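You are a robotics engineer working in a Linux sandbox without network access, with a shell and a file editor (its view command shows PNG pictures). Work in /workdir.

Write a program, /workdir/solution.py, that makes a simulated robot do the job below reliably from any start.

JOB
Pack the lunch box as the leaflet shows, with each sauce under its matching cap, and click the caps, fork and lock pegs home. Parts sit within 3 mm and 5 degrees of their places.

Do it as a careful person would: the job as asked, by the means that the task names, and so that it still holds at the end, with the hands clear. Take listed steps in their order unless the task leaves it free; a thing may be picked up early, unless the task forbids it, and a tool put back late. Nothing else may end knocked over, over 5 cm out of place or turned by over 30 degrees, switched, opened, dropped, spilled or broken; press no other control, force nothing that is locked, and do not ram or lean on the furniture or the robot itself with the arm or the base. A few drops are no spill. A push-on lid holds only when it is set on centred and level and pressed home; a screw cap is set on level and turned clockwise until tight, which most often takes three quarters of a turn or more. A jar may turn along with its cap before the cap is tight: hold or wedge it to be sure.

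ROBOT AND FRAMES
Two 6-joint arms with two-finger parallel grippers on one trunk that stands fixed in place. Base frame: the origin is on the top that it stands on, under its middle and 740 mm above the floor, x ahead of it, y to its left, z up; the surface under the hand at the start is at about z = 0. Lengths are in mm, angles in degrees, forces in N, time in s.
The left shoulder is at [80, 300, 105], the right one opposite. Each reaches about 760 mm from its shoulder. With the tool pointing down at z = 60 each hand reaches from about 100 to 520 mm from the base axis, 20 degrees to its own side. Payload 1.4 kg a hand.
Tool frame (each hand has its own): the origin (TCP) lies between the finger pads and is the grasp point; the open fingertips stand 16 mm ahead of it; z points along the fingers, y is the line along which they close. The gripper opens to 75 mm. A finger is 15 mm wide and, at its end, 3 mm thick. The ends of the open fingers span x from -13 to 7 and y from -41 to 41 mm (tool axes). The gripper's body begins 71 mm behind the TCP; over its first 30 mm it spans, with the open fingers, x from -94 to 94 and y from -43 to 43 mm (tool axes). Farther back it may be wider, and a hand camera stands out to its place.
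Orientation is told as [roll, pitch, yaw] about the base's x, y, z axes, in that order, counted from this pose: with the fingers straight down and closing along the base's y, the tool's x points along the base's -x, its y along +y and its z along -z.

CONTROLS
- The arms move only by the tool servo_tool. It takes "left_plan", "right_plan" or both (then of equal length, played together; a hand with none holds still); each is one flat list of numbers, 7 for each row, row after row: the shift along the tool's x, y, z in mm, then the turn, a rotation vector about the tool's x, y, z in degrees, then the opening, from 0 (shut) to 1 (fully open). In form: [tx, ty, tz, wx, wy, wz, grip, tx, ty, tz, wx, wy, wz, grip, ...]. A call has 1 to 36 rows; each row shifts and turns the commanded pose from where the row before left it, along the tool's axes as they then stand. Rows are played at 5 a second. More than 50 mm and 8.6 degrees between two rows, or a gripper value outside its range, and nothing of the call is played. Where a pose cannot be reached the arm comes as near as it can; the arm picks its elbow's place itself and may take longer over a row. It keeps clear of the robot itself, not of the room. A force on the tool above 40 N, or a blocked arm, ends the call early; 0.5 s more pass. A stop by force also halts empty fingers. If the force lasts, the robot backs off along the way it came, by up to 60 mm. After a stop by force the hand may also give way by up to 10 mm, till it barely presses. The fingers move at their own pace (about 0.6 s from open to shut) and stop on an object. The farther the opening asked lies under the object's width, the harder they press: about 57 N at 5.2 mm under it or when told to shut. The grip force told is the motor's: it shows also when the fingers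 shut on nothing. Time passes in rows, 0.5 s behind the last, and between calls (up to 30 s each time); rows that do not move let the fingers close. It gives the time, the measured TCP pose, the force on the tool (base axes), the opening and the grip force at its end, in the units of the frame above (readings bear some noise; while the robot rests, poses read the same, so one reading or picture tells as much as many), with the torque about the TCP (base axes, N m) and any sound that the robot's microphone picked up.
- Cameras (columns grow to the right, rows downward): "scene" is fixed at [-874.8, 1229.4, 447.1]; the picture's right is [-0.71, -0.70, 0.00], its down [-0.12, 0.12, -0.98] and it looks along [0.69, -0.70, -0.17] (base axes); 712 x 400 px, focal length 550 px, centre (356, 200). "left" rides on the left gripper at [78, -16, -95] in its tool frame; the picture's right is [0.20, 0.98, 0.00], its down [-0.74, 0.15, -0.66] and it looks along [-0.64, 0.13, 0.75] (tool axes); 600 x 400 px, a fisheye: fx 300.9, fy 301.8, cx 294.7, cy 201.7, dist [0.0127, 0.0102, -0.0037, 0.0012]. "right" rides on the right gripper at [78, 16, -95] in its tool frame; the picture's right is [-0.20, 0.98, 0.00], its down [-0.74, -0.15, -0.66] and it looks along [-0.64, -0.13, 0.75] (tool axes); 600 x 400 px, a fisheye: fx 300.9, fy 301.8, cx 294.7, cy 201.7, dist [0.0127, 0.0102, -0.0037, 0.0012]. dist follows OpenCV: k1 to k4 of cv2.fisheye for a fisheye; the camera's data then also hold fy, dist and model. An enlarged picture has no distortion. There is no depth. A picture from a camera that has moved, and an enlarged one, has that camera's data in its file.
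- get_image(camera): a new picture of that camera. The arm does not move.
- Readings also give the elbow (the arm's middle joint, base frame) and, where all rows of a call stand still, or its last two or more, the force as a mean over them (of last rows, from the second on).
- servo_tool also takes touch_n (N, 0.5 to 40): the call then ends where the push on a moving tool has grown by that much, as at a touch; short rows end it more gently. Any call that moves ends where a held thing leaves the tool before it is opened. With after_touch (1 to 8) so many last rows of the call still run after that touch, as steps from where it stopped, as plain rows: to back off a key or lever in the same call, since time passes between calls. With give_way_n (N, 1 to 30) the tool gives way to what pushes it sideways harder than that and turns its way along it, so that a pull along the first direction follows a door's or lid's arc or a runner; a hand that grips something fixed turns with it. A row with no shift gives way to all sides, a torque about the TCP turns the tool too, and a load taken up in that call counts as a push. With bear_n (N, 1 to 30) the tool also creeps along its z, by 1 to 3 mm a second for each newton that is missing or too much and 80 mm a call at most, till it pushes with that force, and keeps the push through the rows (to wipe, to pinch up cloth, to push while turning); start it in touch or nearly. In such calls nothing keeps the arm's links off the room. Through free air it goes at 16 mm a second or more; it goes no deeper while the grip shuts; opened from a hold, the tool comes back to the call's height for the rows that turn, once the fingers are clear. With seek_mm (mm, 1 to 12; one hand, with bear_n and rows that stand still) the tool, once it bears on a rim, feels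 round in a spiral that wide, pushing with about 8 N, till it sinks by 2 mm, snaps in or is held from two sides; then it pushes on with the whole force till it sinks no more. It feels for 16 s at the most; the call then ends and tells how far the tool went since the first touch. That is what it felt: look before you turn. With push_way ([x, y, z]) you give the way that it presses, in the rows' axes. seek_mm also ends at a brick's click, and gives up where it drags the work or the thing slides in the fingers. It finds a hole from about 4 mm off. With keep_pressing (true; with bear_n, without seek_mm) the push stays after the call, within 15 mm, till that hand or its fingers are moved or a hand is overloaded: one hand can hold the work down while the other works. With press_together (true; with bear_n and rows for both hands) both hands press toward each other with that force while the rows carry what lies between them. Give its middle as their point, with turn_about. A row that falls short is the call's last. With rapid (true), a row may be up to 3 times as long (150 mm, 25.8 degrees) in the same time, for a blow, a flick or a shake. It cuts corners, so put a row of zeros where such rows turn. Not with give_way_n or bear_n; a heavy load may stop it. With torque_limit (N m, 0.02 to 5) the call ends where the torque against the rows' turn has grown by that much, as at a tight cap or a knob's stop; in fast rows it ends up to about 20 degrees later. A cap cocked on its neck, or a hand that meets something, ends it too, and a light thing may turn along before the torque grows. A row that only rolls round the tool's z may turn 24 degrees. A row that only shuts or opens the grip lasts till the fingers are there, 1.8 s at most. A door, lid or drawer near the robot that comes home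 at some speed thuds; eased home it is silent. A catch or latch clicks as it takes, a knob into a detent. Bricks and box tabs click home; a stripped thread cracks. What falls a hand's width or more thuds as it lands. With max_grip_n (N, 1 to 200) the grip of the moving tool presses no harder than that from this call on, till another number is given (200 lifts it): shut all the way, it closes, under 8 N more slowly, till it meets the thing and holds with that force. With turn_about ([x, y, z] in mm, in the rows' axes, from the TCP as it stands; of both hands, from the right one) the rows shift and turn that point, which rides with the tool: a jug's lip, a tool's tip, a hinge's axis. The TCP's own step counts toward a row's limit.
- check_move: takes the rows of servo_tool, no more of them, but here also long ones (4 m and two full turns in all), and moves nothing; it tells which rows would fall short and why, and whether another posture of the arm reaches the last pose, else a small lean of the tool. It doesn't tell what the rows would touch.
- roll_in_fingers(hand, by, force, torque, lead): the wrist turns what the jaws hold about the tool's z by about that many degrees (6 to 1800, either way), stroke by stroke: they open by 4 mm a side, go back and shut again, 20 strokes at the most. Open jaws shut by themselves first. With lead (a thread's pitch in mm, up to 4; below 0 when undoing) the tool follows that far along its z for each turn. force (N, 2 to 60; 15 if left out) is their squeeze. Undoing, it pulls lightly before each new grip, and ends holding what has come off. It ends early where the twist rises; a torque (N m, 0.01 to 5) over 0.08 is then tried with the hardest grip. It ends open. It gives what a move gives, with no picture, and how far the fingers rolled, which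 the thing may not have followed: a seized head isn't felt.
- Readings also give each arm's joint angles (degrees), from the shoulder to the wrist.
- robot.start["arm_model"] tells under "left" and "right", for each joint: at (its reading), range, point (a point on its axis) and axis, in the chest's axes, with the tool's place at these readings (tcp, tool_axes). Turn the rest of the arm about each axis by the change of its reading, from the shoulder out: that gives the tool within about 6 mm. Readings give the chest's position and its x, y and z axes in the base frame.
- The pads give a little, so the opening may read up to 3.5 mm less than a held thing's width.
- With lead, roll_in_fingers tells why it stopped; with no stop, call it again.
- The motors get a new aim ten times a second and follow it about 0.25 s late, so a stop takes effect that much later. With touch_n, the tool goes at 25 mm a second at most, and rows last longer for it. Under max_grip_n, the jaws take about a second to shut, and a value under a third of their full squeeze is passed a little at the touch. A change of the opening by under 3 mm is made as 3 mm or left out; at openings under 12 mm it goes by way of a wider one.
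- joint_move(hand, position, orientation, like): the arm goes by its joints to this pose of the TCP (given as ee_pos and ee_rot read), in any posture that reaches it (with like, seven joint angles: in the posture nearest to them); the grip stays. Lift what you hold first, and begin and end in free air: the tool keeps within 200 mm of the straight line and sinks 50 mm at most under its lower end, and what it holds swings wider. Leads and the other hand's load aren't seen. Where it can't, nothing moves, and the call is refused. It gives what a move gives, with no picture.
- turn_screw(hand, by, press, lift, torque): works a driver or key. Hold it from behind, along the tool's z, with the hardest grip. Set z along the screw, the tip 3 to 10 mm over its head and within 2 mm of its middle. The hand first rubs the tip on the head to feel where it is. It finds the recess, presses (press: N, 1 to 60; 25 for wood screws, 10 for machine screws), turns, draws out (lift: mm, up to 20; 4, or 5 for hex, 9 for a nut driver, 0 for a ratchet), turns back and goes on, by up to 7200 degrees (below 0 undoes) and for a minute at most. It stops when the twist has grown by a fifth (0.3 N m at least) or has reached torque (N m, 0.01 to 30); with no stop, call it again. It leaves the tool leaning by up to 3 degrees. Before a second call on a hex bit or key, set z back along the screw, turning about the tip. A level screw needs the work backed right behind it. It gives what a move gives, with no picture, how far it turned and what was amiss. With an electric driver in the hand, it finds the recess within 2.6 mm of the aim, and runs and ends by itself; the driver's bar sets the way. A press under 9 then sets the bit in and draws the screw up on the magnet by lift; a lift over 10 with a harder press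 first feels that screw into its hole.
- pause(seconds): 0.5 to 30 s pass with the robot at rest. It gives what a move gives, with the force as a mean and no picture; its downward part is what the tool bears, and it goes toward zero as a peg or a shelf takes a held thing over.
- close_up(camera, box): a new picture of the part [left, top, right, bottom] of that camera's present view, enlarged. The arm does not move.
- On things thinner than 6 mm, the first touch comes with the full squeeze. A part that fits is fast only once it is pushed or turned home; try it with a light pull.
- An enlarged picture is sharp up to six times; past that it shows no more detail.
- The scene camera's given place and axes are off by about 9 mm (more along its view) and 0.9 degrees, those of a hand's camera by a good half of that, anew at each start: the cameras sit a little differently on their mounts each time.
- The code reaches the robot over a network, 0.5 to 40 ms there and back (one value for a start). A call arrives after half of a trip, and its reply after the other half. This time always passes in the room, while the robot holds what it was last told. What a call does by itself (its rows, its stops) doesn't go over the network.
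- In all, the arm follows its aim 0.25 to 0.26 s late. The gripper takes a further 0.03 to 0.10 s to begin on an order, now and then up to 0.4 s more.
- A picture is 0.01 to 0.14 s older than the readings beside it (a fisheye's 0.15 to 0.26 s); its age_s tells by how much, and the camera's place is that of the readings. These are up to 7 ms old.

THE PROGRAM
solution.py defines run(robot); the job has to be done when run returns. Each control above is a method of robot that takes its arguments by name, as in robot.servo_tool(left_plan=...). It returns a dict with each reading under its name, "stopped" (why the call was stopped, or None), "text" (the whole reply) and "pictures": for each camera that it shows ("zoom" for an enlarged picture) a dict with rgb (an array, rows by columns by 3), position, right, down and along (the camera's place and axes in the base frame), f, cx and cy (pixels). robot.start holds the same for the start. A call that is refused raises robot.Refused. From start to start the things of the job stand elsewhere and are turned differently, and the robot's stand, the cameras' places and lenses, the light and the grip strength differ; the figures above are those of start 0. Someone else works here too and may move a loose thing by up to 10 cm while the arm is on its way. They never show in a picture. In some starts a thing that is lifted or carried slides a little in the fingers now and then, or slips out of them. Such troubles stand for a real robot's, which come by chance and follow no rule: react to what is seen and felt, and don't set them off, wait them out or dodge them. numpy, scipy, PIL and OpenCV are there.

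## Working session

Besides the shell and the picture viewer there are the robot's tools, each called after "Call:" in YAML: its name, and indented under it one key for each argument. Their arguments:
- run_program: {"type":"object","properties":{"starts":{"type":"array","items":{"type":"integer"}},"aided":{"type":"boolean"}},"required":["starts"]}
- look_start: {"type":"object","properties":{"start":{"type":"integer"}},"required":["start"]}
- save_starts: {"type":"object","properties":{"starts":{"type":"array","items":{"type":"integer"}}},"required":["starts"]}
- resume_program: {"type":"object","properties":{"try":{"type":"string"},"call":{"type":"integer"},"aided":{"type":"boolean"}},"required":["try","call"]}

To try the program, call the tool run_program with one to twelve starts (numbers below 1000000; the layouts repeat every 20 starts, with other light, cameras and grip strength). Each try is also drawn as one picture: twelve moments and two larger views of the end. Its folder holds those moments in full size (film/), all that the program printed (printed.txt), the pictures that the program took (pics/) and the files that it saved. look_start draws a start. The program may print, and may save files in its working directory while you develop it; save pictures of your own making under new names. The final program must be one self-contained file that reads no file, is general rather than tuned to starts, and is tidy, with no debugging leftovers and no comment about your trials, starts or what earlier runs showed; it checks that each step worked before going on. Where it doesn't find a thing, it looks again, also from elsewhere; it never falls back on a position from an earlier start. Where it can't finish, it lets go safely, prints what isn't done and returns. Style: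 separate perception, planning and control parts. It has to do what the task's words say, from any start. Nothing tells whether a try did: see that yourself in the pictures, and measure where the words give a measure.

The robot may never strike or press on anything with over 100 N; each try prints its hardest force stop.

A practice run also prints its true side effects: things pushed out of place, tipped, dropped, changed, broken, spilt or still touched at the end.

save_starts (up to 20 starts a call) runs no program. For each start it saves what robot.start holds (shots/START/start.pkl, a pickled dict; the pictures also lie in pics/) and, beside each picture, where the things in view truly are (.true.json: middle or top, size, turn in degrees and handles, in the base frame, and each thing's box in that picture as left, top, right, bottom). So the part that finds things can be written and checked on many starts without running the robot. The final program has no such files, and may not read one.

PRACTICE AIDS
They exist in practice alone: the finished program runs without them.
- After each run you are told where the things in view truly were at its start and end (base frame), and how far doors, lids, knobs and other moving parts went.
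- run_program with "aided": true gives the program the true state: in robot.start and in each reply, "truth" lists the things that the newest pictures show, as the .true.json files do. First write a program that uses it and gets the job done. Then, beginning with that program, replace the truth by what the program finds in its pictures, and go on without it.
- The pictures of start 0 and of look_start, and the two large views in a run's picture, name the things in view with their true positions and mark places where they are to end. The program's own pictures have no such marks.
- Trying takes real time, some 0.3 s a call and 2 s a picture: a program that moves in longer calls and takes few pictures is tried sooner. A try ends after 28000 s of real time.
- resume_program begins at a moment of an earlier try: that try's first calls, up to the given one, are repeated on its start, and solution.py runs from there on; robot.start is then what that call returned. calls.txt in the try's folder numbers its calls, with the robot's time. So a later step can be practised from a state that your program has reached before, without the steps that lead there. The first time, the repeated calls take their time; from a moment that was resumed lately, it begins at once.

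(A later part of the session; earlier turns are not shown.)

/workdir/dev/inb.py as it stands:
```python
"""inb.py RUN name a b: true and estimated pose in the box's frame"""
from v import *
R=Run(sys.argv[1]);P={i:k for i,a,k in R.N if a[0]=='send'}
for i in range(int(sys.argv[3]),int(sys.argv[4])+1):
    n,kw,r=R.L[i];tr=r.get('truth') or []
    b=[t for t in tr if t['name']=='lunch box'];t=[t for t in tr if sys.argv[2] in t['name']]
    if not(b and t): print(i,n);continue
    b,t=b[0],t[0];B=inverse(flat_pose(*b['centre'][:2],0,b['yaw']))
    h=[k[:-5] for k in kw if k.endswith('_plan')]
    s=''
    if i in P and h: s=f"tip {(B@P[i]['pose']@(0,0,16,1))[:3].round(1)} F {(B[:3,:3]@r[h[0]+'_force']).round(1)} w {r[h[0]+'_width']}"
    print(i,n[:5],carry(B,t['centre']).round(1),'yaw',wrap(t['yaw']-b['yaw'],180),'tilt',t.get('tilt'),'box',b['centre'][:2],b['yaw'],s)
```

Call:
run_program:
  starts: [29,30,31,32,33,34,35,36,37,38,39,40]
  aided: true

```text
start 29: the program ran to its end; ended at 1586 s after 887 calls; force stops 0; side effects: none; picture: runs/051_start29/film.png
truly, at the start (base frame, mm): lunch box middle [360.0, 37.0, 33.0], turned -6.0 degrees; ice pack middle [427.0, 375.0, 12.0], turned -89.0 degrees; rolled lettuce wrap middle [358.0, 373.0, 20.0], turned -89.0 degrees; long divider middle [298.0, 360.0, 30.0], turned -89.0 degrees; short divider middle [301.0, 225.0, 30.0], turned -89.0 degrees; ketchup pot middle [243.0, 354.0, 26.0], turned -89.0 degrees; mustard pot middle [245.0, 284.0, 26.0], turned -89.0 degrees; mayo pot middle [241.0, 423.0, 26.0], turned -89.0 degrees; mini shaker middle [244.0, 213.0, 29.0], turned -89.0 degrees; lunch box lid middle [326.0, -223.0, 20.0], turned -73.0 degrees; red pot cap middle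 [310.0, -380.0, 10.0], turned -73.0 degrees; yellow pot cap middle [440.0, -340.0, 10.0], turned -73.0 degrees; white pot cap middle [375.0, -360.0, 10.0], turned -73.0 degrees; lunch fork middle [205.0, -251.0, 17.0], turned -73.0 degrees; lock peg middle [431.0, 228.0, 19.0], turned -89.0 degrees; lock peg middle [366.0, 227.0, 19.0], turned -89.0 degrees
truly, at the end (base frame, mm): lunch box middle [204.0, -1.0, 33.0], turned 44.0 degrees; lunch box lid middle [203.0, -2.0, 76.0], turned 44.0 degrees; lunch fork middle [238.0, -26.0, 81.0], turned 45.0 degrees; lock peg middle [265.0, -64.0, 71.0], turned -43.0 degrees; lock peg middle [142.0, 61.0, 71.0], turned 166.0 degrees; second lunch tray middle [318.0, -266.0, 7.0], turned -73.0 degrees; first lunch tray middle [337.0, 321.0, 9.0], turned -89.0 degrees; green napkin middle [271.0, 607.0, 17.0], its own corners [[352.0, 669.0, 1.0], [296.0, 568.0, 1.0], [279.0, 461.0, 0.0], [160.0, 689.0, 1.0]], 40% lying open; lunch box leaflet middle [610.0, 114.0, 133.0], turned -88.0 degrees
missing [] box [368.1 34.1] -6@38
@176 Trying again: the long divider does not go in
@275 Trying again: the mustard pot is not where it was
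@625 Trying again: the fork is not in the fingers
found fork@635 [245 -31 80] 1 true [236 -28 81] 0
@651 Trying again: the fork is not in the fingers
found fork@662 [244 -31 80] 0 true [236 -28 81] 0
@671 Trying again: the fork is not in the fingers
found fork@682 [245 -32 80] 0 true [236 -28 81] 0
@695 Trying again: the fork is not in the fingers
found fork@706 [244 -31 80] 1 true [236 -28 81] 0
@718 Trying again: the fork is not in the fingers
found fork@729 [245 -32 80] 1 true [236 -28 81] 0
@737 Trying again: the fork is not in the fingers
found fork@747 [245 -31 80] 1 true [236 -28 81] 0
@760 Trying again: the fork is not in the fingers
found fork@770 [245 -31 80] 1 true [236 -28 81] 0
The lunch box is packed.

start 30: the program ran to its end; ended at 1093 s after 673 calls; force stops 0; side effects: none; picture: runs/051_start30/film.png
truly, at the start (base frame, mm): lunch box middle [366.0, 31.0, 33.0], turned -1.0 degrees; ice pack middle [414.0, 382.0, 12.0], turned -88.0 degrees; rolled lettuce wrap middle [344.0, 379.0, 20.0], turned -88.0 degrees; long divider middle [285.0, 365.0, 30.0], turned -88.0 degrees; short divider middle [289.0, 231.0, 30.0], turned -88.0 degrees; ketchup pot middle [230.0, 359.0, 26.0], turned -88.0 degrees; mustard pot middle [232.0, 289.0, 26.0], turned -88.0 degrees; mayo pot middle [228.0, 429.0, 27.0], turned -88.0 degrees; mini shaker middle [232.0, 219.0, 29.0], turned -88.0 degrees; lunch box lid middle [368.0, -227.0, 20.0], turned -88.0 degrees; red pot cap middle [313.0, -374.0, 10.0], turned -88.0 degrees; yellow pot cap middle [449.0, -369.0, 10.0], turned -88.0 degrees; white pot cap middle [381.0, -372.0, 10.0], turned -88.0 degrees; lunch fork middle [244.0, -223.0, 17.0], turned -88.0 degrees; lock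 peg middle [419.0, 235.0, 19.0], turned -88.0 degrees; lock peg middle [354.0, 233.0, 19.0], turned -88.0 degrees
truly, at the end (base frame, mm): lunch box middle [210.0, -7.0, 33.0], turned 44.0 degrees; lunch box lid middle [210.0, -7.0, 76.0], turned 44.0 degrees; lunch fork middle [244.0, -32.0, 81.0], turned 44.0 degrees; lock peg middle [271.0, -70.0, 71.0], turned -57.0 degrees; lock peg middle [149.0, 56.0, 71.0], turned -133.0 degrees; first lunch tray middle [324.0, 327.0, 9.0], turned -88.0 degrees; second lunch tray middle [350.0, -266.0, 7.0], turned -88.0 degrees; green napkin middle [271.0, 607.0, 17.0], its own corners [[352.0, 669.0, 1.0], [296.0, 568.0, 1.0], [278.0, 461.0, 0.0], [160.0, 689.0, 1.0]], 40% lying open
missing [] box [366.6 34.4] -1@38
The lunch box is packed.

start 31: the program ran to its end; ended at 1209 s after 768 calls; force stops 0; side effects: none; picture: runs/051_start31/film.png
truly, at the start (base frame, mm): lunch box middle [292.0, -22.0, 33.0], turned -92.0 degrees; ice pack middle [417.0, 337.0, 12.0], turned -90.0 degrees; rolled lettuce wrap middle [347.0, 337.0, 20.0], turned -90.0 degrees; long divider middle [287.0, 325.0, 31.0], turned -90.0 degrees; short divider middle [287.0, 190.0, 30.0], turned -90.0 degrees; ketchup pot middle [232.0, 320.0, 26.0], turned -90.0 degrees; mustard pot middle [232.0, 250.0, 26.0], turned -90.0 degrees; mayo pot middle [232.0, 390.0, 27.0], turned -90.0 degrees; lunch box lid middle [344.0, -281.0, 20.0], turned -85.0 degrees; red pot cap middle [295.0, -431.0, 10.0], turned -85.0 degrees; yellow pot cap middle [430.0, -420.0, 10.0], turned -85.0 degrees; white pot cap middle [362.0, -425.0, 10.0], turned -85.0 degrees; lunch fork middle [220.0, -282.0, 17.0], turned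 -85.0 degrees; lock peg middle [417.0, 190.0, 19.0], turned -90.0 degrees; lock peg middle [352.0, 190.0, 19.0], turned -90.0 degrees; first lunch tray middle [325.0, 285.0, 9.0], turned -90.0 degrees
truly, at the end (base frame, mm): lunch box middle [234.0, -59.0, 33.0], turned 165.0 degrees; lunch box lid middle [234.0, -59.0, 76.0], turned 165.0 degrees; lunch fork middle [237.0, -17.0, 81.0], turned 166.0 degrees; lock peg middle [256.0, 26.0, 71.0], turned -120.0 degrees; lock peg middle [211.0, -144.0, 71.0], turned -59.0 degrees; second lunch tray middle [327.0, -321.0, 7.0], turned -85.0 degrees; first lunch tray middle [325.0, 285.0, 10.0], turned -90.0 degrees; green napkin middle [271.0, 557.0, 17.0], its own corners [[352.0, 619.0, 1.0], [296.0, 518.0, 1.0], [278.0, 411.0, 0.0], [160.0, 639.0, 1.0]], 40% lying open; lunch box leaflet middle [589.0, 66.0, 133.0], turned -92.0 degrees
missing [] box [288.7 -23.0] -92@42
@45 Trying again: the lunch box is not where it was
@106 Trying again: the ice pack does not go in
@571 Trying again: the shaker does not go in
The lunch box is packed.

start 32: the program ran to its end; ended at 1155 s after 693 calls; force stops 0; side effects: none; picture: runs/051_start32/film.png
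truly, at the start (base frame, mm): lunch box middle [323.0, -85.0, 33.0], turned -91.0 degrees; ice pack middle [416.0, 285.0, 12.0], turned -90.0 degrees; rolled lettuce wrap middle [346.0, 284.0, 20.0], turned -90.0 degrees; long divider middle [286.0, 272.0, 30.0], turned -90.0 degrees; short divider middle [287.0, 137.0, 30.0], turned -90.0 degrees; ketchup pot middle [231.0, 267.0, 26.0], turned -90.0 degrees; mustard pot middle [232.0, 197.0, 26.0], turned -90.0 degrees; mayo pot middle [231.0, 337.0, 27.0], turned -90.0 degrees; mini shaker middle [230.0, 127.0, 29.0], turned -90.0 degrees; lunch box lid middle [326.0, -331.0, 20.0], turned -77.0 degrees; red pot cap middle [300.0, -486.0, 10.0], turned -77.0 degrees; yellow pot cap middle [432.0, -456.0, 10.0], turned -77.0 degrees; white pot cap middle [366.0, -471.0, 10.0], turned -77.0 degrees; lunch fork middle [203.0, -350.0, 17.0], turned -77.0 degrees; lock peg middle [417.0, 138.0, 19.0], turned -90.0 degrees; lock peg middle [352.0, 138.0, 19.0], turned -90.0 degrees
truly, at the end (base frame, mm): lunch box middle [208.0, -63.0, 33.0], turned 150.0 degrees; lunch box lid middle [209.0, -63.0, 76.0], turned 150.0 degrees; lunch fork middle [223.0, -23.0, 81.0], turned 150.0 degrees; lock peg middle [253.0, 13.0, 71.0], turned 103.0 degrees; lock peg middle [164.0, -139.0, 71.0], turned -60.0 degrees; second lunch tray middle [315.0, -373.0, 7.0], turned -77.0 degrees; first lunch tray middle [325.0, 232.0, 9.0], turned -90.0 degrees; green napkin middle [271.0, 507.0, 17.0], its own corners [[352.0, 569.0, 1.0], [296.0, 468.0, 1.0], [278.0, 361.0, 0.0], [160.0, 589.0, 1.0]], 40% lying open; lunch box leaflet middle [608.0, -58.0, 133.0], turned -89.0 degrees
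missing [] box [321.3 -85.9] -91@45
@333 Trying again: the mayo pot does not go in
The lunch box is packed.

start 33: the program ran to its end; ended at 1091 s after 701 calls; force stops 0; side effects: none; picture: runs/051_start33/film.png
truly, at the start (base frame, mm): lunch box middle [276.0, 10.0, 33.0], turned 92.0 degrees; ice pack middle [423.0, 370.0, 12.0], turned -93.0 degrees; rolled lettuce wrap middle [354.0, 374.0, 20.0], turned -93.0 degrees; long divider middle [293.0, 365.0, 30.0], turned -93.0 degrees; short divider middle [286.0, 230.0, 30.0], turned -93.0 degrees; ketchup pot middle [238.0, 363.0, 26.0], turned -93.0 degrees; mustard pot middle [234.0, 293.0, 26.0], turned -93.0 degrees; mayo pot middle [241.0, 433.0, 27.0], turned -93.0 degrees; mini shaker middle [229.0, 223.0, 29.0], turned -93.0 degrees; lunch box lid middle [344.0, -240.0, 20.0], turned -85.0 degrees; red pot cap middle [296.0, -390.0, 10.0], turned -85.0 degrees; yellow pot cap middle [432.0, -378.0, 10.0], turned -85.0 degrees; white pot cap middle [364.0, -384.0, 10.0], turned -85.0 degrees; lunch fork middle [220.0, -242.0, 17.0], turned -85.0 degrees; lock peg middle [416.0, 224.0, 19.0], turned -93.0 degrees; lock peg middle [351.0, 227.0, 19.0], turned -93.0 degrees
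truly, at the end (base frame, mm): lunch box middle [214.0, 0.0, 33.0], turned 46.0 degrees; lunch box lid middle [214.0, 0.0, 76.0], turned 46.0 degrees; lunch fork middle [250.0, -23.0, 81.0], turned 46.0 degrees; lock peg middle [277.0, -61.0, 71.0], turned 149.0 degrees; lock peg middle [151.0, 61.0, 71.0], turned -121.0 degrees; first lunch tray middle [329.0, 323.0, 9.0], turned -93.0 degrees; second lunch tray middle [328.0, -280.0, 7.0], turned -85.0 degrees; green napkin middle [271.0, 607.0, 17.0], its own corners [[352.0, 669.0, 1.0], [296.0, 568.0, 1.0], [278.0, 461.0, 0.0], [160.0, 689.0, 1.0]], 40% lying open; lunch box leaflet middle [595.0, 47.0, 133.0], turned -87.0 degrees
missing [] box [272.7 7.0] 92@38
The lunch box is packed.

start 34: the program ran to its end; ended at 1115 s after 724 calls; force stops 0; side effects: none; picture: runs/051_start34/film.png
truly, at the start (base frame, mm): lunch box middle [281.0, 25.0, 33.0], turned 157.0 degrees; ice pack middle [417.0, 387.0, 12.0], turned -90.0 degrees; rolled lettuce wrap middle [347.0, 387.0, 20.0], turned -90.0 degrees; long divider middle [287.0, 375.0, 31.0], turned -90.0 degrees; short divider middle [287.0, 240.0, 30.0], turned -90.0 degrees; ketchup pot middle [232.0, 370.0, 26.0], turned -90.0 degrees; mustard pot middle [232.0, 300.0, 26.0], turned -90.0 degrees; mayo pot middle [232.0, 440.0, 27.0], turned -90.0 degrees; mini shaker middle [230.0, 230.0, 29.0], turned -90.0 degrees; lunch box lid middle [342.0, -238.0, 20.0], turned -92.0 degrees; red pot cap middle [276.0, -381.0, 10.0], turned -92.0 degrees; yellow pot cap middle [412.0, -386.0, 10.0], turned -92.0 degrees; white pot cap middle [344.0, -383.0, 10.0], turned -92.0 degrees; lunch fork middle [218.0, -225.0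, 17.0], turned -92.0 degrees; lock peg middle [417.0, 240.0, 19.0], turned -90.0 degrees; lock peg middle [352.0, 240.0, 19.0], turned -90.0 degrees
truly, at the end (base frame, mm): lunch box middle [225.0, 0.0, 33.0], turned 165.0 degrees; lunch box lid middle [226.0, -1.0, 76.0], turned 165.0 degrees; lunch fork middle [229.0, 42.0, 81.0], turned 165.0 degrees; lock peg middle [202.0, -85.0, 71.0], turned -134.0 degrees; lock peg middle [248.0, 84.0, 71.0], turned 90.0 degrees; second lunch tray middle [321.0, -275.0, 7.0], turned -92.0 degrees; first lunch tray middle [325.0, 335.0, 9.0], turned -90.0 degrees; green napkin middle [271.0, 607.0, 17.0], its own corners [[352.0, 669.0, 1.0], [296.0, 568.0, 1.0], [279.0, 461.0, 0.0], [160.0, 689.0, 1.0]], 40% lying open; lunch box leaflet middle [573.0, 101.0, 133.0], turned -88.0 degrees
missing [] box [266.6 27.0] 158@40
@160 Trying again: the long divider does not go in
@522 Trying again: the shaker does not go in
The lunch box is packed.

start 35: the program ran to its end; ended at 1050 s after 652 calls; force stops 0; side effects: none; picture: runs/051_start35/film.png
truly, at the start (base frame, mm): lunch box middle [318.0, 39.0, 33.0], turned -73.0 degrees; ice pack middle [417.0, 387.0, 12.0], turned -90.0 degrees; rolled lettuce wrap middle [347.0, 387.0, 20.0], turned -90.0 degrees; long divider middle [287.0, 375.0, 31.0], turned -90.0 degrees; short divider middle [287.0, 240.0, 30.0], turned -90.0 degrees; ketchup pot middle [232.0, 370.0, 26.0], turned -90.0 degrees; mustard pot middle [232.0, 300.0, 26.0], turned -90.0 degrees; mayo pot middle [232.0, 440.0, 27.0], turned -90.0 degrees; mini shaker middle [230.0, 230.0, 29.0], turned -90.0 degrees; lunch box lid middle [345.0, -212.0, 20.0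], turned -91.0 degrees; red pot cap middle [281.0, -355.0, 10.0], turned -91.0 degrees; yellow pot cap middle [417.0, -359.0, 10.0], turned -91.0 degrees; white pot cap middle [349.0, -357.0, 10.0], turned -91.0 degrees; lunch fork middle [221.0, -200.0, 17.0], turned -91.0 degrees; lock peg middle [417.0, 240.0, 19.0], turned -90.0 degrees; lock peg middle [352.0, 240.0, 19.0], turned -90.0 degrees
truly, at the end (base frame, mm): lunch box middle [225.0, 19.0, 33.0], turned -180.0 degrees; lunch box lid middle [225.0, 19.0, 76.0], turned -180.0 degrees; lunch fork middle [217.0, 61.0, 81.0], turned -180.0 degrees; lock peg middle [225.0, -69.0, 71.0], turned 151.0 degrees; lock peg middle [224.0, 107.0, 71.0], turned 149.0 degrees; first lunch tray middle [325.0, 335.0, 9.0], turned -90.0 degrees; second lunch tray middle [324.0, -249.0, 7.0], turned -91.0 degrees; green napkin middle [271.0, 607.0, 17.0], its own corners [[352.0, 669.0, 1.0], [296.0, 568.0, 1.0], [279.0, 461.0, 0.0], [160.0, 689.0, 1.0]], 40% lying open
missing [] box [324.5 39.4] -73@38
The lunch box is packed.

start 36: the program ran to its end; ended at 1097 s after 676 calls; force stops 0; side effects: none; picture: runs/051_start36/film.png
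truly, at the start (base frame, mm): lunch box middle [271.0, 33.0, 33.0], turned 165.0 degrees; ice pack middle [410.0, 384.0, 12.0], turned -88.0 degrees; rolled lettuce wrap middle [341.0, 380.0, 20.0], turned -88.0 degrees; long divider middle [281.0, 366.0, 30.0], turned -88.0 degrees; short divider middle [287.0, 231.0, 30.0], turned -88.0 degrees; ketchup pot middle [226.0, 359.0, 26.0], turned -88.0 degrees; mustard pot middle [229.0, 289.0, 26.0], turned -88.0 degrees; mayo pot middle [223.0, 428.0, 27.0], turned -88.0 degrees; mini shaker middle [230.0, 219.0, 29.0], turned -88.0 degrees; lunch box lid middle [339.0, -239.0, 20.0], turned -100.0 degrees; red pot cap middle [253.0, -371.0, 10.0], turned -100.0 degrees; yellow pot cap middle [387.0, -395.0, 10.0], turned -100.0 degrees; white pot cap middle [320.0, -383.0, 10.0], turned -100.0 degrees; lunch fork middle [218.0, -208.0, 17.0], turned -100.0 degrees; lock peg middle [417.0, 237.0, 19.0], turned -88.0 degrees; lock peg middle [352.0, 234.0, 19.0], turned -88.0 degrees
truly, at the end (base frame, mm): lunch box middle [203.0, 3.0, 33.0], turned 165.0 degrees; lunch box lid middle [204.0, 3.0, 76.0], turned 164.0 degrees; lunch fork middle [207.0, 45.0, 81.0], turned 165.0 degrees; lock peg middle [180.0, -82.0, 71.0], turned 138.0 degrees; lock peg middle [227.0, 87.0, 72.0], turned -104.0 degrees; second lunch tray middle [312.0, -273.0, 7.0], turned -100.0 degrees; first lunch tray middle [321.0, 328.0, 10.0], turned -88.0 degrees; green napkin middle [271.0, 607.0, 17.0], its own corners [[352.0, 669.0, 1.0], [296.0, 568.0, 1.0], [279.0, 461.0, 0.0], [160.0, 689.0, 1.0]], 40% lying open; lunch box leaflet middle [586.0, 70.0, 133.0], turned -92.0 degrees
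missing [] box [279.5 30.8] 165@46
The lunch box is packed.

start 37: the program ran to its end; ended at 1102 s after 681 calls; force stops 0; side effects: none; picture: runs/051_start37/film.png
truly, at the start (base frame, mm): lunch box middle [258.0, -79.0, 33.0], turned 90.0 degrees; ice pack middle [417.0, 287.0, 12.0], turned -90.0 degrees; rolled lettuce wrap middle [347.0, 287.0, 20.0], turned -90.0 degrees; long divider middle [287.0, 275.0, 31.0], turned -90.0 degrees; short divider middle [287.0, 140.0, 30.0], turned -90.0 degrees; ketchup pot middle [232.0, 270.0, 26.0], turned -90.0 degrees; mustard pot middle [232.0, 200.0, 26.0], turned -90.0 degrees; mayo pot middle [232.0, 340.0, 27.0], turned -90.0 degrees; mini shaker middle [230.0, 130.0, 29.0], turned -90.0 degrees; lunch box lid middle [359.0, -326.0, 20.0], turned -86.0 degrees; red pot cap middle [309.0, -475.0, 10.0], turned -86.0 degrees; yellow pot cap middle [445.0, -465.0, 10.0], turned -86.0 degrees; white pot cap middle [377.0, -470.0, 10.0], turned -86.0 degrees; lunch fork middle [235.0, -326.0, 17.0], turned -86.0 degrees; lock peg middle [417.0, 140.0, 19.0], turned -90.0 degrees; lock peg middle [352.0, 140.0, 19.0], turned -90.0 degrees
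truly, at the end (base frame, mm): lunch box middle [218.0, -61.0, 33.0], turned 91.0 degrees; lunch box lid middle [218.0, -62.0, 76.0], turned 91.0 degrees; lunch fork middle [260.0, -53.0, 81.0], turned 91.0 degrees; lock peg middle [306.0, -60.0, 71.0], turned -134.0 degrees; lock peg middle [130.0, -62.0, 71.0], turned -118.0 degrees; second lunch tray middle [342.0, -365.0, 7.0], turned -86.0 degrees; first lunch tray middle [325.0, 235.0, 10.0], turned -90.0 degrees; green napkin middle [271.0, 508.0, 17.0], its own corners [[352.0, 569.0, 1.0], [296.0, 468.0, 1.0], [279.0, 361.0, 0.0], [160.0, 589.0, 1.0]], 40% lying open; lunch box leaflet middle [610.0, -46.0, 133.0], turned -90.0 degrees
missing [] box [232.4 -80.4] 91@44
The lunch box is packed.

start 38: the program ran to its end; ended at 1457 s after 784 calls; force stops 0; side effects: none; picture: runs/051_start38/film.png
truly, at the start (base frame, mm): lunch box middle [325.0, 97.0, 33.0], turned 9.0 degrees; ice pack middle [417.0, 437.0, 12.0], turned -90.0 degrees; rolled lettuce wrap middle [347.0, 437.0, 20.0], turned -90.0 degrees; long divider middle [287.0, 425.0, 31.0], turned -90.0 degrees; short divider middle [287.0, 290.0, 30.0], turned -90.0 degrees; ketchup pot middle [232.0, 420.0, 26.0], turned -90.0 degrees; mustard pot middle [232.0, 350.0, 26.0], turned -90.0 degrees; mayo pot middle [232.0, 490.0, 27.0], turned -90.0 degrees; mini shaker middle [230.0, 280.0, 29.0], turned -90.0 degrees; lunch box lid middle [333.0, -169.0, 20.0], turned -74.0 degrees; red pot cap middle [315.0, -326.0, 10.0], turned -74.0 degrees; yellow pot cap middle [446.0, -288.0, 10.0], turned -74.0 degrees; white pot cap middle [380.0, -307.0, 10.0], turned -74.0 degrees; lunch fork middle [212.0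, -195.0, 17.0], turned -74.0 degrees; lock peg middle [417.0, 290.0, 19.0], turned -90.0 degrees; lock peg middle [352.0, 290.0, 19.0], turned -90.0 degrees
truly, at the end (base frame, mm): lunch box middle [187.0, 41.0, 33.0], turned 74.0 degrees; lunch box lid middle [187.0, 41.0, 76.0], turned 74.0 degrees; lunch fork middle [229.0, 37.0, 81.0], turned 74.0 degrees; lock peg middle [271.0, 16.0, 71.0], turned -91.0 degrees; lock peg middle [102.0, 65.0, 71.0], turned -90.0 degrees; first lunch tray middle [325.0, 385.0, 10.0], turned -90.0 degrees; second lunch tray middle [325.0, -211.0, 7.0], turned -74.0 degrees; green napkin middle [271.0, 657.0, 17.0], its own corners [[352.0, 719.0, 1.0], [296.0, 618.0, 1.0], [279.0, 511.0, 0.0], [160.0, 739.0, 1.0]], 40% lying open; lunch box leaflet middle [607.0, 99.0, 133.0], turned -89.0 degrees
missing ['shaker'] box [331.2 97.5] 10@46
@82 Trying again: stopped in row 10 (left hand): the held thing left the tool; the commanded pose is now the measured one
found ice pack@91 [425 397 12] 1 true [419 396 12] 0
@207 Trying again: the long divider does not go in
@239 Trying again: the long divider is not where it was
@245 Trying again: the long divider is not where it was
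found long divider@255 [203 39 60] 21 true [196 39 60] 21
@268 Trying again: the fingers did not get round the long divider
found long divider@284 [199 41 60] 20 true [192 41 60] 21
found shaker@585 [235 280 29] 1 true [230 280 29] 0
The lunch box is packed.

start 39: the program ran to its end; ended at 1300 s after 728 calls; force stops 0; side effects: none; picture: runs/051_start39/film.png
truly, at the start (base frame, mm): lunch box middle [282.0, -96.0, 33.0], turned -90.0 degrees; ice pack middle [362.0, 277.0, 12.0], turned -86.0 degrees; rolled lettuce wrap middle [292.0, 273.0, 20.0], turned -86.0 degrees; long divider middle [233.0, 257.0, 30.0], turned -86.0 degrees; short divider middle [241.0, 123.0, 30.0], turned -86.0 degrees; ketchup pot middle [178.0, 249.0, 26.0], turned -86.0 degrees; mustard pot middle [183.0, 179.0, 26.0], turned -86.0 degrees; mayo pot middle [174.0, 318.0, 26.0], turned -86.0 degrees; mini shaker middle [185.0, 109.0, 29.0], turned -86.0 degrees; lunch box lid middle [317.0, -327.0, 20.0], turned -94.0 degrees; red pot cap middle [246.0, -467.0, 10.0], turned -94.0 degrees; yellow pot cap middle [381.0, -477.0, 10.0], turned -94.0 degrees; white pot cap middle [313.0, -472.0, 10.0], turned -94.0 degrees; lunch fork middle [194.0, -309.0, 17.0], turned -94.0 degrees; lock peg middle [371.0, 131.0, 19.0], turned -86.0 degrees; lock peg middle [306.0, 127.0, 19.0], turned -86.0 degrees
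truly, at the end (base frame, mm): lunch box middle [212.0, -61.0, 33.0], turned -180.0 degrees; lunch box lid middle [212.0, -60.0, 76.0], turned -180.0 degrees; lunch fork middle [204.0, -18.0, 81.0], turned -180.0 degrees; lock peg middle [212.0, -149.0, 71.0], turned -86.0 degrees; lock peg middle [211.0, 27.0, 71.0], turned -116.0 degrees; second lunch tray middle [294.0, -363.0, 7.0], turned -94.0 degrees; first lunch tray middle [273.0, 220.0, 9.0], turned -86.0 degrees; green napkin middle [221.0, 508.0, 17.0], its own corners [[302.0, 569.0, 1.0], [246.0, 468.0, 1.0], [229.0, 361.0, 0.0], [110.0, 589.0, 1.0]], 40% lying open
missing [] box [278.4 -96.1] -90@50
found fork@574 [358 -78 5] 1 true [359 -77 6] 0
@585 Trying again: stopped in row 10 (right hand): the held thing left the tool; the commanded pose is now the measured one
found fork@595 [355 -77 5] 2 true [357 -77 6] 0
@605 Trying again: the fork is not in the fingers
found fork@615 [415 -69 5] 3 true [415 -68 6] 0
The lunch box is packed.

start 40: the program ran to its end; ended at 1404 s after 696 calls; force stops 0; side effects: none; picture: runs/051_start40/film.png
truly, at the start (base frame, mm): lunch box middle [342.0, 25.0, 33.0], turned 97.0 degrees; ice pack middle [410.0, 371.0, 12.0], turned -88.0 degrees; rolled lettuce wrap middle [340.0, 368.0, 20.0], turned -88.0 degrees; long divider middle [281.0, 354.0, 30.0], turned -88.0 degrees; short divider middle [285.0, 219.0, 30.0], turned -88.0 degrees; ketchup pot middle [226.0, 347.0, 26.0], turned -88.0 degrees; mustard pot middle [228.0, 277.0, 26.0], turned -88.0 degrees; mayo pot middle [223.0, 417.0, 26.0], turned -88.0 degrees; mini shaker middle [229.0, 207.0, 29.0], turned -88.0 degrees; lunch box lid middle [359.0, -229.0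, 20.0], turned -92.0 degrees; red pot cap middle [294.0, -372.0, 10.0], turned -92.0 degrees; yellow pot cap middle [430.0, -376.0, 10.0], turned -92.0 degrees; white pot cap middle [362.0, -374.0, 10.0], turned -92.0 degrees; lunch fork middle [236.0, -216.0, 17.0], turned -92.0 degrees; lock peg middle [415.0, 224.0, 19.0], turned -88.0 degrees; lock peg middle [350.0, 221.0, 19.0], turned -88.0 degrees
truly, at the end (base frame, mm): lunch box middle [222.0, -4.0, 33.0], turned 165.0 degrees; lunch box lid middle [222.0, -5.0, 76.0], turned 165.0 degrees; lunch fork middle [225.0, 38.0, 81.0], turned 165.0 degrees; lock peg middle [198.0, -89.0, 71.0], turned 121.0 degrees; lock peg middle [245.0, 80.0, 71.0], turned -58.0 degrees; first lunch tray middle [320.0, 315.0, 9.0], turned -88.0 degrees; second lunch tray middle [339.0, -266.0, 7.0], turned -92.0 degrees; green napkin middle [271.0, 607.0, 17.0], its own corners [[352.0, 669.0, 1.0], [296.0, 568.0, 1.0], [278.0, 461.0, 1.0], [160.0, 689.0, 1.0]], 40% lying open; lunch box leaflet middle [605.0, 53.0, 133.0], turned -89.0 degrees
missing [] box [336.0 29.5] 96@42
@158 Trying again: the long divider does not go in
@191 Trying again: the short divider is not where it was
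found short divider@238 [280 222 29] 0 true [285 219 30] 0
The lunch box is packed.
```

```bash
cd /workdir; python3 dev/sc.py 051 | sed 's/|0,0)/)/g'; for r in runs/051_*; do echo -n "$r "; grep -c CLICK $r/trace.txt; done; grep -A200 "fork@" runs/051_start29/trace.txt | cut -c1-170 | head -75
```

```text
051_start29 ice(-1,-1,0) wrap(-1,-1,0) long(-1,0,0) short(0,0,0) ketchup(0,-1,0) mustard(-1,0,0) mayo(0,0,0) shaker(0,1,0) lid(-1,0,0) redC(-1,-2,1) yellowC(-1,0,0) whiteC(0,0,0) fork(-1,0,0|1,0) peg+(-2,0,0) peg-(0,0,0)
051_start30 ice(1,-1,0) wrap(1,0,0) long(0,1,0) short(0,0,0) ketchup(-1,1,0) mustard(0,0,0) mayo(0,0,0) shaker(0,0,0) lid(0,0,0) redC(-1,1,0) yellowC(0,0,0) whiteC(0,0,0) fork(-1,0,0) peg+(0,0,0|0,2) peg-(0,0,0|0,1)
051_start31 ice(0,-1,0) wrap(0,0,0) long(1,0,0) short(0,1,0) ketchup(0,0,0) mustard(1,0,0) mayo(1,1,0) lid(0,0,0) redC(0,0,0) yellowC(1,0,0) whiteC(1,1,0) fork(0,1,0|1,0) shaker(1,0,0) peg+(0,0,0|0,1) peg-(1,0,0|0,1)
051_start32 ice(1,-1,0) wrap(1,0,0) long(0,-1,0) short(-1,0,0) ketchup(0,0,0) mustard(0,-1,0) mayo(0,0,0) shaker(0,0,0) lid(-1,0,0) redC(0,0,1) yellowC(0,-1,1) whiteC(0,0,0) fork(-1,0,0) peg+(0,0,0|0,1) peg-(-1,0,0|0,1)
051_start33 ice(0,0,0) wrap(0,0,0) long(-1,0,0) short(0,0,0) ketchup(-1,0,0) mustard(0,1,0) mayo(0,0,0) shaker(0,-1,0) lid(0,0,0) redC(-1,0,0) yellowC(0,1,0) whiteC(0,0,0) fork(1,0,0) peg+(0,0,0) peg-(0,0,0)
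051_start34 ice(-1,-1,0) wrap(-1,1,0) long(1,0,0) short(0,0,0) ketchup(-1,1,0) mustard(-1,1,0) mayo(0,1,0) shaker(0,1,0) lid(-1,1,0) redC(-1,1,1) yellowC(-1,1,0) whiteC(0,1,0) fork(-1,0,0) peg+(0,0,0|0,1) peg-(0,1,0|0,1)
051_start35 ice(0,-1,0) wrap(0,0,0) long(1,0,0) short(1,1,0) ketchup(1,0,0) mustard(0,0,0) mayo(1,0,0) shaker(-1,0,0) lid(0,0,0) redC(1,0,0) yellowC(0,0,0) whiteC(1,0,0) fork(0,0,0) peg+(0,0,0) peg-(1,0,0|0,1)
051_start36 ice(-1,-1,0) wrap(0,0,0) long(0,0,0) short(0,0,0) ketchup(-1,0,0) mustard(-1,0,0) mayo(-1,0,0) shaker(-1,-1,0) lid(-1,0,0|-1,0) redC(-1,0,0) yellowC(0,0,0) whiteC(-1,0,0) fork(-1,0,0) peg+(0,0,0|0,1) peg-(-1,1,1|0,3)
051_start37 ice(0,-1,0) wrap(1,0,0) long(0,0,0) short(-1,0,0) ketchup(-1,0,0) mustard(-1,0,0) mayo(-1,0,0) shaker(-1,-1,0) lid(-1,0,0) redC(0,-1,1) yellowC(-1,0,0) whiteC(-1,0,0) fork(0,0,0) peg+(1,0,0|0,1) peg-(-1,0,0|0,1)
051_start38 ice(-1,-1,0) wrap(0,-1,0) long(1,0,0) short(0,0,0) ketchup(-1,1,0) mustard(-1,-1,0) mayo(-1,0,0) shaker(-1,0,0) lid(0,0,0) redC(-1,1,0) yellowC(-1,-1,1) whiteC(-1,0,0) fork(0,1,0) peg+(0,0,0|0,1) peg-(-1,0,0)
051_start39 ice(0,-1,0) wrap(1,0,0) long(0,0,0) short(0,-2,0) ketchup(0,-1,0) mustard(0,0,0) mayo(1,0,0) shaker(1,0,0) lid(0,-1,0) redC(0,-1,1) yellowC(0,0,0) whiteC(1,0,0) fork(0,-1,0) peg+(0,0,0|0,1) peg-(1,0,0)
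051_start40 ice(1,0,0) !!wrap(3,0,0) long(1,0,0) short(0,-1,0) ketchup(0,0,0) mustard(1,0,0) mayo(0,0,0) shaker(0,-1,0) lid(0,1,0) redC(0,0,0) yellowC(1,0,0) whiteC(1,0,1) fork(0,1,0) peg+(1,0,0) peg-(0,1,0|0,1)
runs/051_start29 12
runs/051_start30 12
runs/051_start31 12
runs/051_start32 12
runs/051_start33 12
runs/051_start34 12
runs/051_start35 12
runs/051_start36 12
runs/051_start37 12
runs/051_start38 12
runs/051_start39 12
runs/051_start40 12
[12@574] fork@584 right 0.93/255 yaw -72 lean -0 roll -0 w 11.2 F 26.7
  see@588 0.93/129 0.95/505 0.95/505 chg [-0.6 -0.4 1.0 0.0 -0.8 0.2] off [-0.2 0.2 29.6 -0.0 -0.7 -0.3]
  see@593 0.89/121 0.92/481 0.92/481 chg [-0.1 0.0 0.2 -0.1 -0.1 0.1] off [-0.1 0.6 10.3 0.1 -0.0 0.2]
  down@597 [-0.6 -0.6 -0.6 -0.1 0.1 0.0] F [-0.6, 0.4, 3.3] 
  set@602 fork True 0.89/262 [1.6 -1.5 1.6] 
  press@610 8 z 102.7 F [0.0, -0.3, 8.3] 
  press@611 14 z 101.9 F [1.2, 0.4, 14.5] 
  press@612 20 z 100.6 F [-0.5, -0.1, 19.3] 
  press@613 24 z 98.3 F [-0.3, 1.5, 24.3] 
  press@614 28 z 95.4 F [0.4, 0.7, 28.2] 
  set@617 fork True 0.94/242 [2.1 -1.7 1.8] 
TROUBLE@625 the fork is not in the fingers
[12@629]   locate@631 1 m 195 n 1 [244 -31 81] 2
  locate@635 3 m 621 n 3 [245 -31 80] 1
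found fork@635 [245 -31 80] 1 true [236 -28 81] 0
TROUBLE@651 the fork is not in the fingers
[12@655]   locate@657 1 m -35 n 1 [255 -42 67] 18
  locate@662 3 m 691 n 3 [244 -31 80] 0
found fork@662 [244 -31 80] 0 true [236 -28 81] 0
TROUBLE@671 the fork is not in the fingers
[12@675]   locate@677 1 m -90 n 1 [231 -27 94] 22
  locate@682 3 m 410 n 3 [245 -32 80] 0
found fork@682 [245 -32 80] 0 true [236 -28 81] 0
TROUBLE@695 the fork is not in the fingers
[12@699]   locate@701 1 m 237 n 1 [246 -28 75] 3
  locate@706 3 m 659 n 3 [244 -31 80] 1
found fork@706 [244 -31 80] 1 true [236 -28 81] 0
TROUBLE@718 the fork is not in the fingers
[12@722]   locate@724 1 m 151 n 1 [241 -29 84] 2
  locate@729 3 m 472 n 3 [245 -32 80] 1
found fork@729 [245 -32 80] 1 true [236 -28 81] 0
TROUBLE@737 the fork is not in the fingers
[12@741]   locate@743 1 m 9 n 1 [248 -29 80] 34
  locate@747 3 m 545 n 3 [245 -31 80] 1
found fork@747 [245 -31 80] 1 true [236 -28 81] 0
TROUBLE@760 the fork is not in the fingers
[12@764]   locate@766 1 m 254 n 1 [245 -31 79] 0
  locate@770 3 m 670 n 3 [245 -31 80] 1
found fork@770 [245 -31 80] 1 true [236 -28 81] 0
fork@781 left 0.94/278 yaw -136 lean 12 roll 2 w 11.0 F 26.0
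  down@786 [0.8 -0.2 2.3 -0.2 -0.0 0.1] F [0.5, -1.5, 2.6] 
  set@791 fork True 0.94/271 [0.4 1.2 0.7] 
  press@802 8 z 102.9 F [0.4, 0.3, 8.5] 
  press@803 14 z 101.9 F [0.0, -0.3, 14.7] 
  press@804 20 z 100.4 F [-0.2, -0.4, 20.7] snap
  set@807 fork True 0.78/244 [0.5 -0.7 2.0] CLICK
[13@807] lock peg@816 left 1.00/57 yaw 30 lean 7 roll 1 w 16.5 F 51.1
  see@820 1.00/31 0.88/700 0.88/700 chg [0.3 0.1 1.2 -0.1 0.1 0.0] off [0.1 0.7 49.7 0.2 0.1 -0.1]
  see@826 1.00/32 0.89/577 0.89/577 chg [-0.2 -0.2 0.2 -0.1 0.2 0.0] off [-0.5 0.3 19.2 -0.0 -0.0 0.0]
  down@832 [0.1 -0.2 6.0 -0.2 0.1 0.1] F [-0.7, -1.0, 7.8] 
  press@833 8 z 94.9 F [-1.0, -0.4, 9.2] 
  press@834 14 z 93.0 F [-1.4, 0.9, 13.3] 
  press@835 20 z 89.0 F [-1.9, 1.2, 16.5] snap
  set@840 lock peg True 0.96/57 [0.4 0.2 0.3] CLICK
[14@840] lock peg@852 left 1.00/58 yaw -75 lean 18 roll 0 w 16.3 F 51.4
  see@856 0.85/31 0.95/350 0.95/350 chg [-0.0 0.1 0.7 0.3 0.1 -0.0] off [-1.5 -2.3 50.0 -0.3 0.5 -0.2]
  see@863 0.95/34 0.92/330 0.92/330 chg [-0.1 0.2 0.1 0.3 0.1 -0.0] off [-0.6 0.3 19.5 -0.1 -0.0 -0.1]
  down@870 [-0.0 -0.2 6.0 -0.8 0.1 0.1] F [-0.1, 1.3, 4.9] 
  press@871 8 z 94.3 F [0.4, 0.2, 7.0] 
  press@872 14 z 92.2 F [-0.1, 0.5, 13.4] 
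  press@873 20 z 87.6 F [0.3, -0.4, 18.6] snap
  set@878 lock peg True 1.00/62 [0.6 0.7 0.1] CLICK
  set@879 fork True 0.83/211 [0.6 -0.8 2.4] CLICK
  set@882 lock peg True 1.00/58 [1.3 0.9 0.3] CLICK
  set@885 lock peg True 0.96/57 [0.3 0.3 0.1] CLICK
wall 1833 cpu 131 {'servo_tool': 1345, 'get_image': 282}
```

```bash
cd /workdir && python3 dev/inb.py 051_start29 fork 595 626 | cut -c1-150; sed -n '/wrap@/,/pot@/p' runs/051_start40/trace.txt | cut -c1-170; python3 dev/inb.py 051_start40 wrap 110 200 | awk '{k=$3$4$5$6; if(k!=p) print; p=k}' | cut -c1-150
```

```text
595 servo [  6.4 -40.3  90. ] yaw -1.0 tilt 1 box [204.0, -1.0] 45.0 tip [  4.1 -48.7  85.8] F [-0.5  1.2 -0.3] w 11.2
596 servo [  6.4 -40.3  90. ] yaw 0.0 tilt 1 box [204.0, -1.0] 45.0 tip [  4.  -49.1  85.9] F [ 0.6 -0.3  0.4] w 11.2
597 servo [  5.7 -41.   83. ] yaw 0.0 tilt 1 box [204.0, -1.0] 45.0 tip [  3.1 -49.8  79.2] F [-0.1  0.7  3.3] w 11.2
598 servo [  5.7 -41.   83. ] yaw 0.0 tilt 1 box [204.0, -1.0] 45.0 tip [  2.9 -49.8  79.3] F [ 0.6 -0.5  2.6] w 11.2
599 servo [  5.7 -41.   82. ] yaw 0.0 tilt 0 box [204.0, -1.0] 45.0 tip [  2.  -50.3  78.2] F [-1.8 -0.1  0.4] w 18.1
600 servo [  4.9 -41.7  82. ] yaw 0.0 tilt 0 box [204.0, -1.0] 45.0 tip [  0.7 -50.1 100.6] F [-0.8  0.1 -0.4] w 18.2
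601 servo [  4.9 -41.7  82. ] yaw 0.0 tilt 0 box [204.0, -1.0] 45.0 tip [ -0.5 -50.5 107.2] F [-0.6  0.3 -0.7] w 74.9
602 get_i [  4.9 -41.7  82. ] yaw 0.0 tilt 0 box [204.0, -1.0] 45.0 
603 servo [  4.9 -41.7  82. ] yaw 0.0 tilt 0 box [204.0, -1.0] 45.0 tip [  1.6 -49.  130.3] F [ 0.8 -0.7  0.5] w 74.9
604 get_i [  4.9 -41.7  82. ] yaw 0.0 tilt 0 box [204.0, -1.0] 45.0 
605 servo [  4.9 -41.7  82. ] yaw 0.0 tilt 0 box [204.0, -1.0] 45.0 tip [  3.  -50.1 106.3] F [-1.4 -0.8 -0.1] w 2.7
606 get_i [  4.9 -41.7  82. ] yaw 0.0 tilt 0 box [204.0, -1.0] 45.0 
607 servo [  4.9 -41.7  82. ] yaw 0.0 tilt 0 box [204.0, -1.0] 45.0 tip [  3.  -48.8 105.1] F [ 1.  -0.1  0.2] w 0.0
608 servo [  4.9 -41.7  82. ] yaw 0.0 tilt 0 box [204.0, -1.0] 45.0 tip [  2.1 -49.6  89.5] F [ 0.1 -0.2  0.6] w 0.0
609 servo [  4.9 -41.7  82. ] yaw 0.0 tilt 0 box [204.0, -1.0] 45.0 tip [  2.7 -49.6  87.7] F [1.3 0.8 3.4] w 0.0
610 servo [  4.9 -41.7  82. ] yaw 0.0 tilt 0 box [204.0, -1.0] 45.0 tip [  2.3 -48.8  87.1] F [-0.2 -0.2  8.3] w 0.0
611 servo [  4.9 -41.7  82. ] yaw 0.0 tilt 0 box [204.0, -1.0] 45.0 tip [  2.  -48.6  86.3] F [ 1.1 -0.6 14.5] w 0.0
612 servo [  4.2 -41.   80. ] yaw 0.0 tilt 0 box [204.0, -1.0] 45.0 tip [  1.1 -48.4  85. ] F [-0.4  0.3 19.3] w 0.0
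613 servo [  3.5 -41.7  80. ] yaw 0.0 tilt 0 box [204.0, -1.0] 45.0 tip [ -0.4 -48.7  82.6] F [ 0.8  1.3 24.3] w 0.0
614 servo [  3.5 -41.7  80. ] yaw 0.0 tilt 0 box [204.0, -1.0] 45.0 tip [ -1.1 -48.6  79.7] F [ 0.8  0.2 28.2] w 0.0
615 servo [  3.5 -41.7  81. ] yaw 0.0 tilt 0 box [204.0, -1.0] 45.0 tip [ -1.4 -48.8 107.5] F [-0.3 -0.7 -1.3] w 0.0
616 servo [  3.5 -41.7  81. ] yaw 0.0 tilt 0 box [204.0, -1.0] 45.0 tip [ -2.  -48.8 115.4] F [-0.3 -0.4 -0.6] w 74.9
617 get_i [  3.5 -41.7  81. ] yaw 0.0 tilt 0 box [204.0, -1.0] 45.0 
618 servo [  3.5 -41.7  81. ] yaw 0.0 tilt 0 box [204.0, -1.0] 45.0 tip [  0.9 -48.9 125.6] F [-1.4 -0.3  0.7] w 74.9
619 get_i [  3.5 -41.7  81. ] yaw 0.0 tilt 0 box [204.0, -1.0] 45.0 
620 servo [  3.5 -41.7  81. ] yaw 0.0 tilt 0 box [204.0, -1.0] 45.0 tip [  1.2 -49.1 101.7] F [ 0.4 -0.7  0.6] w 23.8
621 get_i [  3.5 -41.7  81. ] yaw 0.0 tilt 0 box [204.0, -1.0] 45.0 
622 servo [  3.5 -41.7  81. ] yaw 0.0 tilt 0 box [204.0, -1.0] 45.0 tip [  1.4 -48.4  97.8] F [1.4 0.7 0.7] w 23.8
623 servo [  3.5 -41.7  81. ] yaw 0.0 tilt 0 box [204.0, -1.0] 45.0 tip [  1.3 -48.9  83. ] F [ 1.4  0.6 -0.1] w 23.8
624 servo [  3.5 -41.7  81. ] yaw 0.0 tilt 0 box [204.0, -1.0] 45.0 tip [  1.2 -49.5  77.4] F [ 1.  -0.4  0.4] w 23.8
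625 servo [  3.5 -41.7  81. ] yaw 0.0 tilt 0 box [204.0, -1.0] 45.0 tip [  1.1 -49.5  77. ] F [0.3 0.4 2.4] w 18.2
626 servo [  3.5 -41.7  81. ] yaw 0.0 tilt 0 box [204.0, -1.0] 45.0 tip [  1.1 -49.5  77. ] F [0.8 1.3 0.8] w 18.2
[1@97] wrap@107 left 0.85/356 yaw 92 lean -0 roll -0 w 30.1 F 4.1
  see@111 0.75/200 0.97/432 0.97/432 chg [0.6 0.4 1.0 0.0 -0.7 -0.1] off [1.5 -2.7 59.9 -0.4 0.4 0.5]
  see@121 0.74/204 0.98/244 0.98/244 chg [0.3 0.2 -0.3 -0.0 -0.2 -0.1] off [0.0 0.1 6.3 -0.0 0.2 0.0]
  down@124 [-0.9 1.4 0.4 0.2 0.2 -0.0] F [0.4, -0.5, 2.6] 
  down@126 [-0.9 1.4 0.1 0.3 0.3 0.0] F [2.0, -1.6, 2.9] 
  down@130 [0.1 0.6 0.3 0.2 0.1 0.0] F [1.4, -0.6, 3.0] 
  set@135 wrap True 0.88/374 [0.4 -0.2 0.5] 
[2@135] long divider@146 left 0.92/351 yaw 92 lean 12 roll -1 w 11.2 F 26.1
  see@150 0.92/173 0.95/465 0.95/465 chg [0.1 1.5 0.8 1.8 -0.9 -0.2] off [2.2 -2.2 77.8 -1.9 0.8 -0.2]
  see@154 0.97/184 0.94/452 0.94/452 chg [-0.5 -0.0 0.0 0.0 0.2 -0.0] off [0.1 0.6 66.6 0.0 -0.1 -0.2]
  down@157 [-1.5 -0.2 51.4 0.5 0.5 0.1] F [0.9, -1.0, 1.9] 
  see@158 0.97/194 0.95/447 0.95/447 chg [-3.4 -0.8 -0.1 -1.0 3.4 -0.8] off [-2.1 -0.3 51.8 0.4 0.5 0.3]
TROUBLE@158 the long divider does not go in
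[2@161]   see@163 0.94/198 0.96/478 0.96/478 chg [-6.5 -0.8 0.8 -0.9 6.8 -0.3] off [6.4 1.0 76.8 1.2 -6.9 -0.2]
  see@169 0.88/184 0.95/456 0.95/456 chg [-0.4 -0.2 0.6 -0.2 0.1 0.0] off [1.2 1.2 65.5 0.2 -0.1 -0.1]
  see@172 0.89/185 0.97/461 0.97/461 chg [-0.3 -0.2 0.5 -0.2 0.1 0.0] off [0.4 0.2 65.8 -0.0 0.0 -0.0]
  down@184 [-0.3 0.4 2.2 0.1 0.3 -0.0] F [-0.9, -0.1, 1.6] 
  set@189 long divider True 0.93/298 [0.8 0.9 0.7] 
[3@189] TROUBLE@191 the short divider is not where it was
[3@194]   locate@196 1 m 2 n 1 [528 209 39] 82
  locate@202 3 m -316 n 1 [537 225 28] 85
  locate@205 1 m -20 n 1 [501 238 44] 89
  locate@211 3 m -227 n 2 [472 220 0] 93
  locate@214 1 m 12 n 1 [480 166 26] 61
  locate@220 3 m -269 n 2 [474 191 12] 86
  locate@222 1 none
  locate@224 1 m 14 n 1 [255 508 6] 76
  locate@228 3 m -429 n 1 [241 520 40] 5
  locate@230 1 m 39 n 1 [240 13 88] 84
  locate@235 3 m -185 n 1 [234 39 5] 87
found short divider@238 [280 222 29] 0 true [285 219 30] 0
short divider@247 left 0.85/191 yaw -88 lean 6 roll -0 w 11.2 F 26.0
  see@250 0.98/86 0.79/461 0.79/461 chg [-0.2 0.5 1.4 0.7 0.2 -0.1] off [0.9 -0.2 77.8 0.1 0.6 -0.0]
  see@258 0.96/84 0.79/445 0.79/445 chg [-0.0 -0.1 0.1 -0.0 0.1 -0.0] off [0.6 0.7 66.9 0.0 0.1 -0.1]
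  see@261 0.93/82 0.79/446 0.79/446 chg [-0.0 -0.1 0.3 0.0 -0.1 -0.0] off [0.4 0.5 66.1 0.0 -0.1 -0.0]
  down@273 [-0.5 -0.3 1.2 0.0 -0.0 0.1] F [0.2, -1.5, 5.2] 
  set@278 short divider True 0.77/84 [0.7 -0.6 0.5] 
[4@278] ketchup pot@288 left 0.83/111 yaw 30 lean 0 roll 0 w 35.0 F 16.4
110 servo [ 3.2 38.1 96. ] yaw 0.0 tilt 6 box [221.0, -3.0] 165.0 tip [ 9.1 36.1 89.3] F [ 1.2 -0.6 -1.6] w 30.1
112 servo [ 2.5 41.  89. ] yaw -1.0 tilt 7 box [221.0, -3.0] 165.0 tip [ 7.9 38.7 81.9] F [ 0.  -0.9 -0.3] w 30.1
113 servo [ 2.5 41.  91. ] yaw -1.0 tilt 7 box [221.0, -3.0] 165.0 tip [ 7.8 39.2 83.7] F [ 0.4 -0.8 -2.1] w 30.1
114 servo [ 2.2 42.  85. ] yaw -1.0 tilt 7 box [221.0, -3.0] 165.0 tip [ 7.3 39.4 77.6] F [0.7 0.5 0. ] w 30.1
115 servo [ 2.7 40.1 74. ] yaw -1.0 tilt 7 box [221.0, -3.0] 165.0 tip [ 8.2 38.4 66.4] F [-0.1  1.1 -0.7] w 30.1
116 servo [ 2.5 41.  67. ] yaw -1.0 tilt 7 box [221.0, -3.0] 165.0 tip [ 7.5 38.9 59.7] F [0.5 0.4 0.2] w 30.1
117 servo [ 2.5 41.  58. ] yaw -1.0 tilt 7 box [221.0, -3.0] 165.0 tip [ 7.2 38.7 50.7] F [-0.8  0.5 -0.4] w 30.1
118 servo [ 2.5 41.  51. ] yaw -1.0 tilt 7 box [221.0, -3.0] 165.0 tip [ 7.2 38.5 43.7] F [ 0.6 -0.   0.4] w 30.1
119 servo [ 1.5 40.8 43. ] yaw -1.0 tilt 7 box [221.0, -3.0] 165.0 tip [ 6.9 38.6 35.6] F [ 0.2 -0.  -0.3] w 30.1
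122 servo [ 2.7 40.1 40. ] yaw -1.0 tilt 7 box [221.0, -3.0] 165.0 tip [ 7.6 38.2 33.1] F [-0.   0.9 -0.6] w 30.1
123 servo [ 1.5 40.8 40. ] yaw -1.0 tilt 7 box [221.0, -3.0] 165.0 tip [ 7.  38.8 33.1] F [ 1.4 -0.8 -1.7] w 30.1
124 servo [ 1.2 41.7 37. ] yaw 0.0 tilt 7 box [221.0, -3.0] 165.0 tip [ 6.3 40.  29.9] F [-0.5  0.4  2.6] w 30.1
125 servo [ 2.5 41.  40. ] yaw 0.0 tilt 7 box [221.0, -3.0] 165.0 tip [ 7.4 38.7 33.6] F [ 1.8 -1.1 -2. ] w 30.1
126 servo [ 1.2 41.7 37. ] yaw 0.0 tilt 7 box [221.0, -3.0] 165.0 tip [ 6.3 39.9 29.6] F [-2.3  1.   2.9] w 30.1
127 servo [ 2.7 40.1 38. ] yaw -1.0 tilt 6 box [221.0, -3.0] 165.0 tip [ 8.  38.6 32. ] F [-0.1 -0.7 -1.3] w 30.1
128 servo [ 2.5 41.  39. ] yaw 0.0 tilt 6 box [221.0, -3.0] 165.0 tip [ 7.3 39.3 31.8] F [-0.3  1.5 -1.6] w 30.1
129 servo [ 1.5 40.8 39. ] yaw 0.0 tilt 6 box [221.0, -3.0] 165.0 tip [ 6.9 38.8 32.8] F [ 0.1 -0.8 -2. ] w 30.1
130 servo [ 1.5 40.8 37. ] yaw 0.0 tilt 7 box [221.0, -3.0] 165.0 tip [ 7.3 39.2 29.8] F [-1.5  0.2  3. ] w 30.1
132 servo [ 1.9 43.  36. ] yaw 0.0 tilt 0 box [221.0, -3.0] 165.0 tip [ 7.9 39.4 28.9] F [-1.3  1.7  0.5] w 42.3
```

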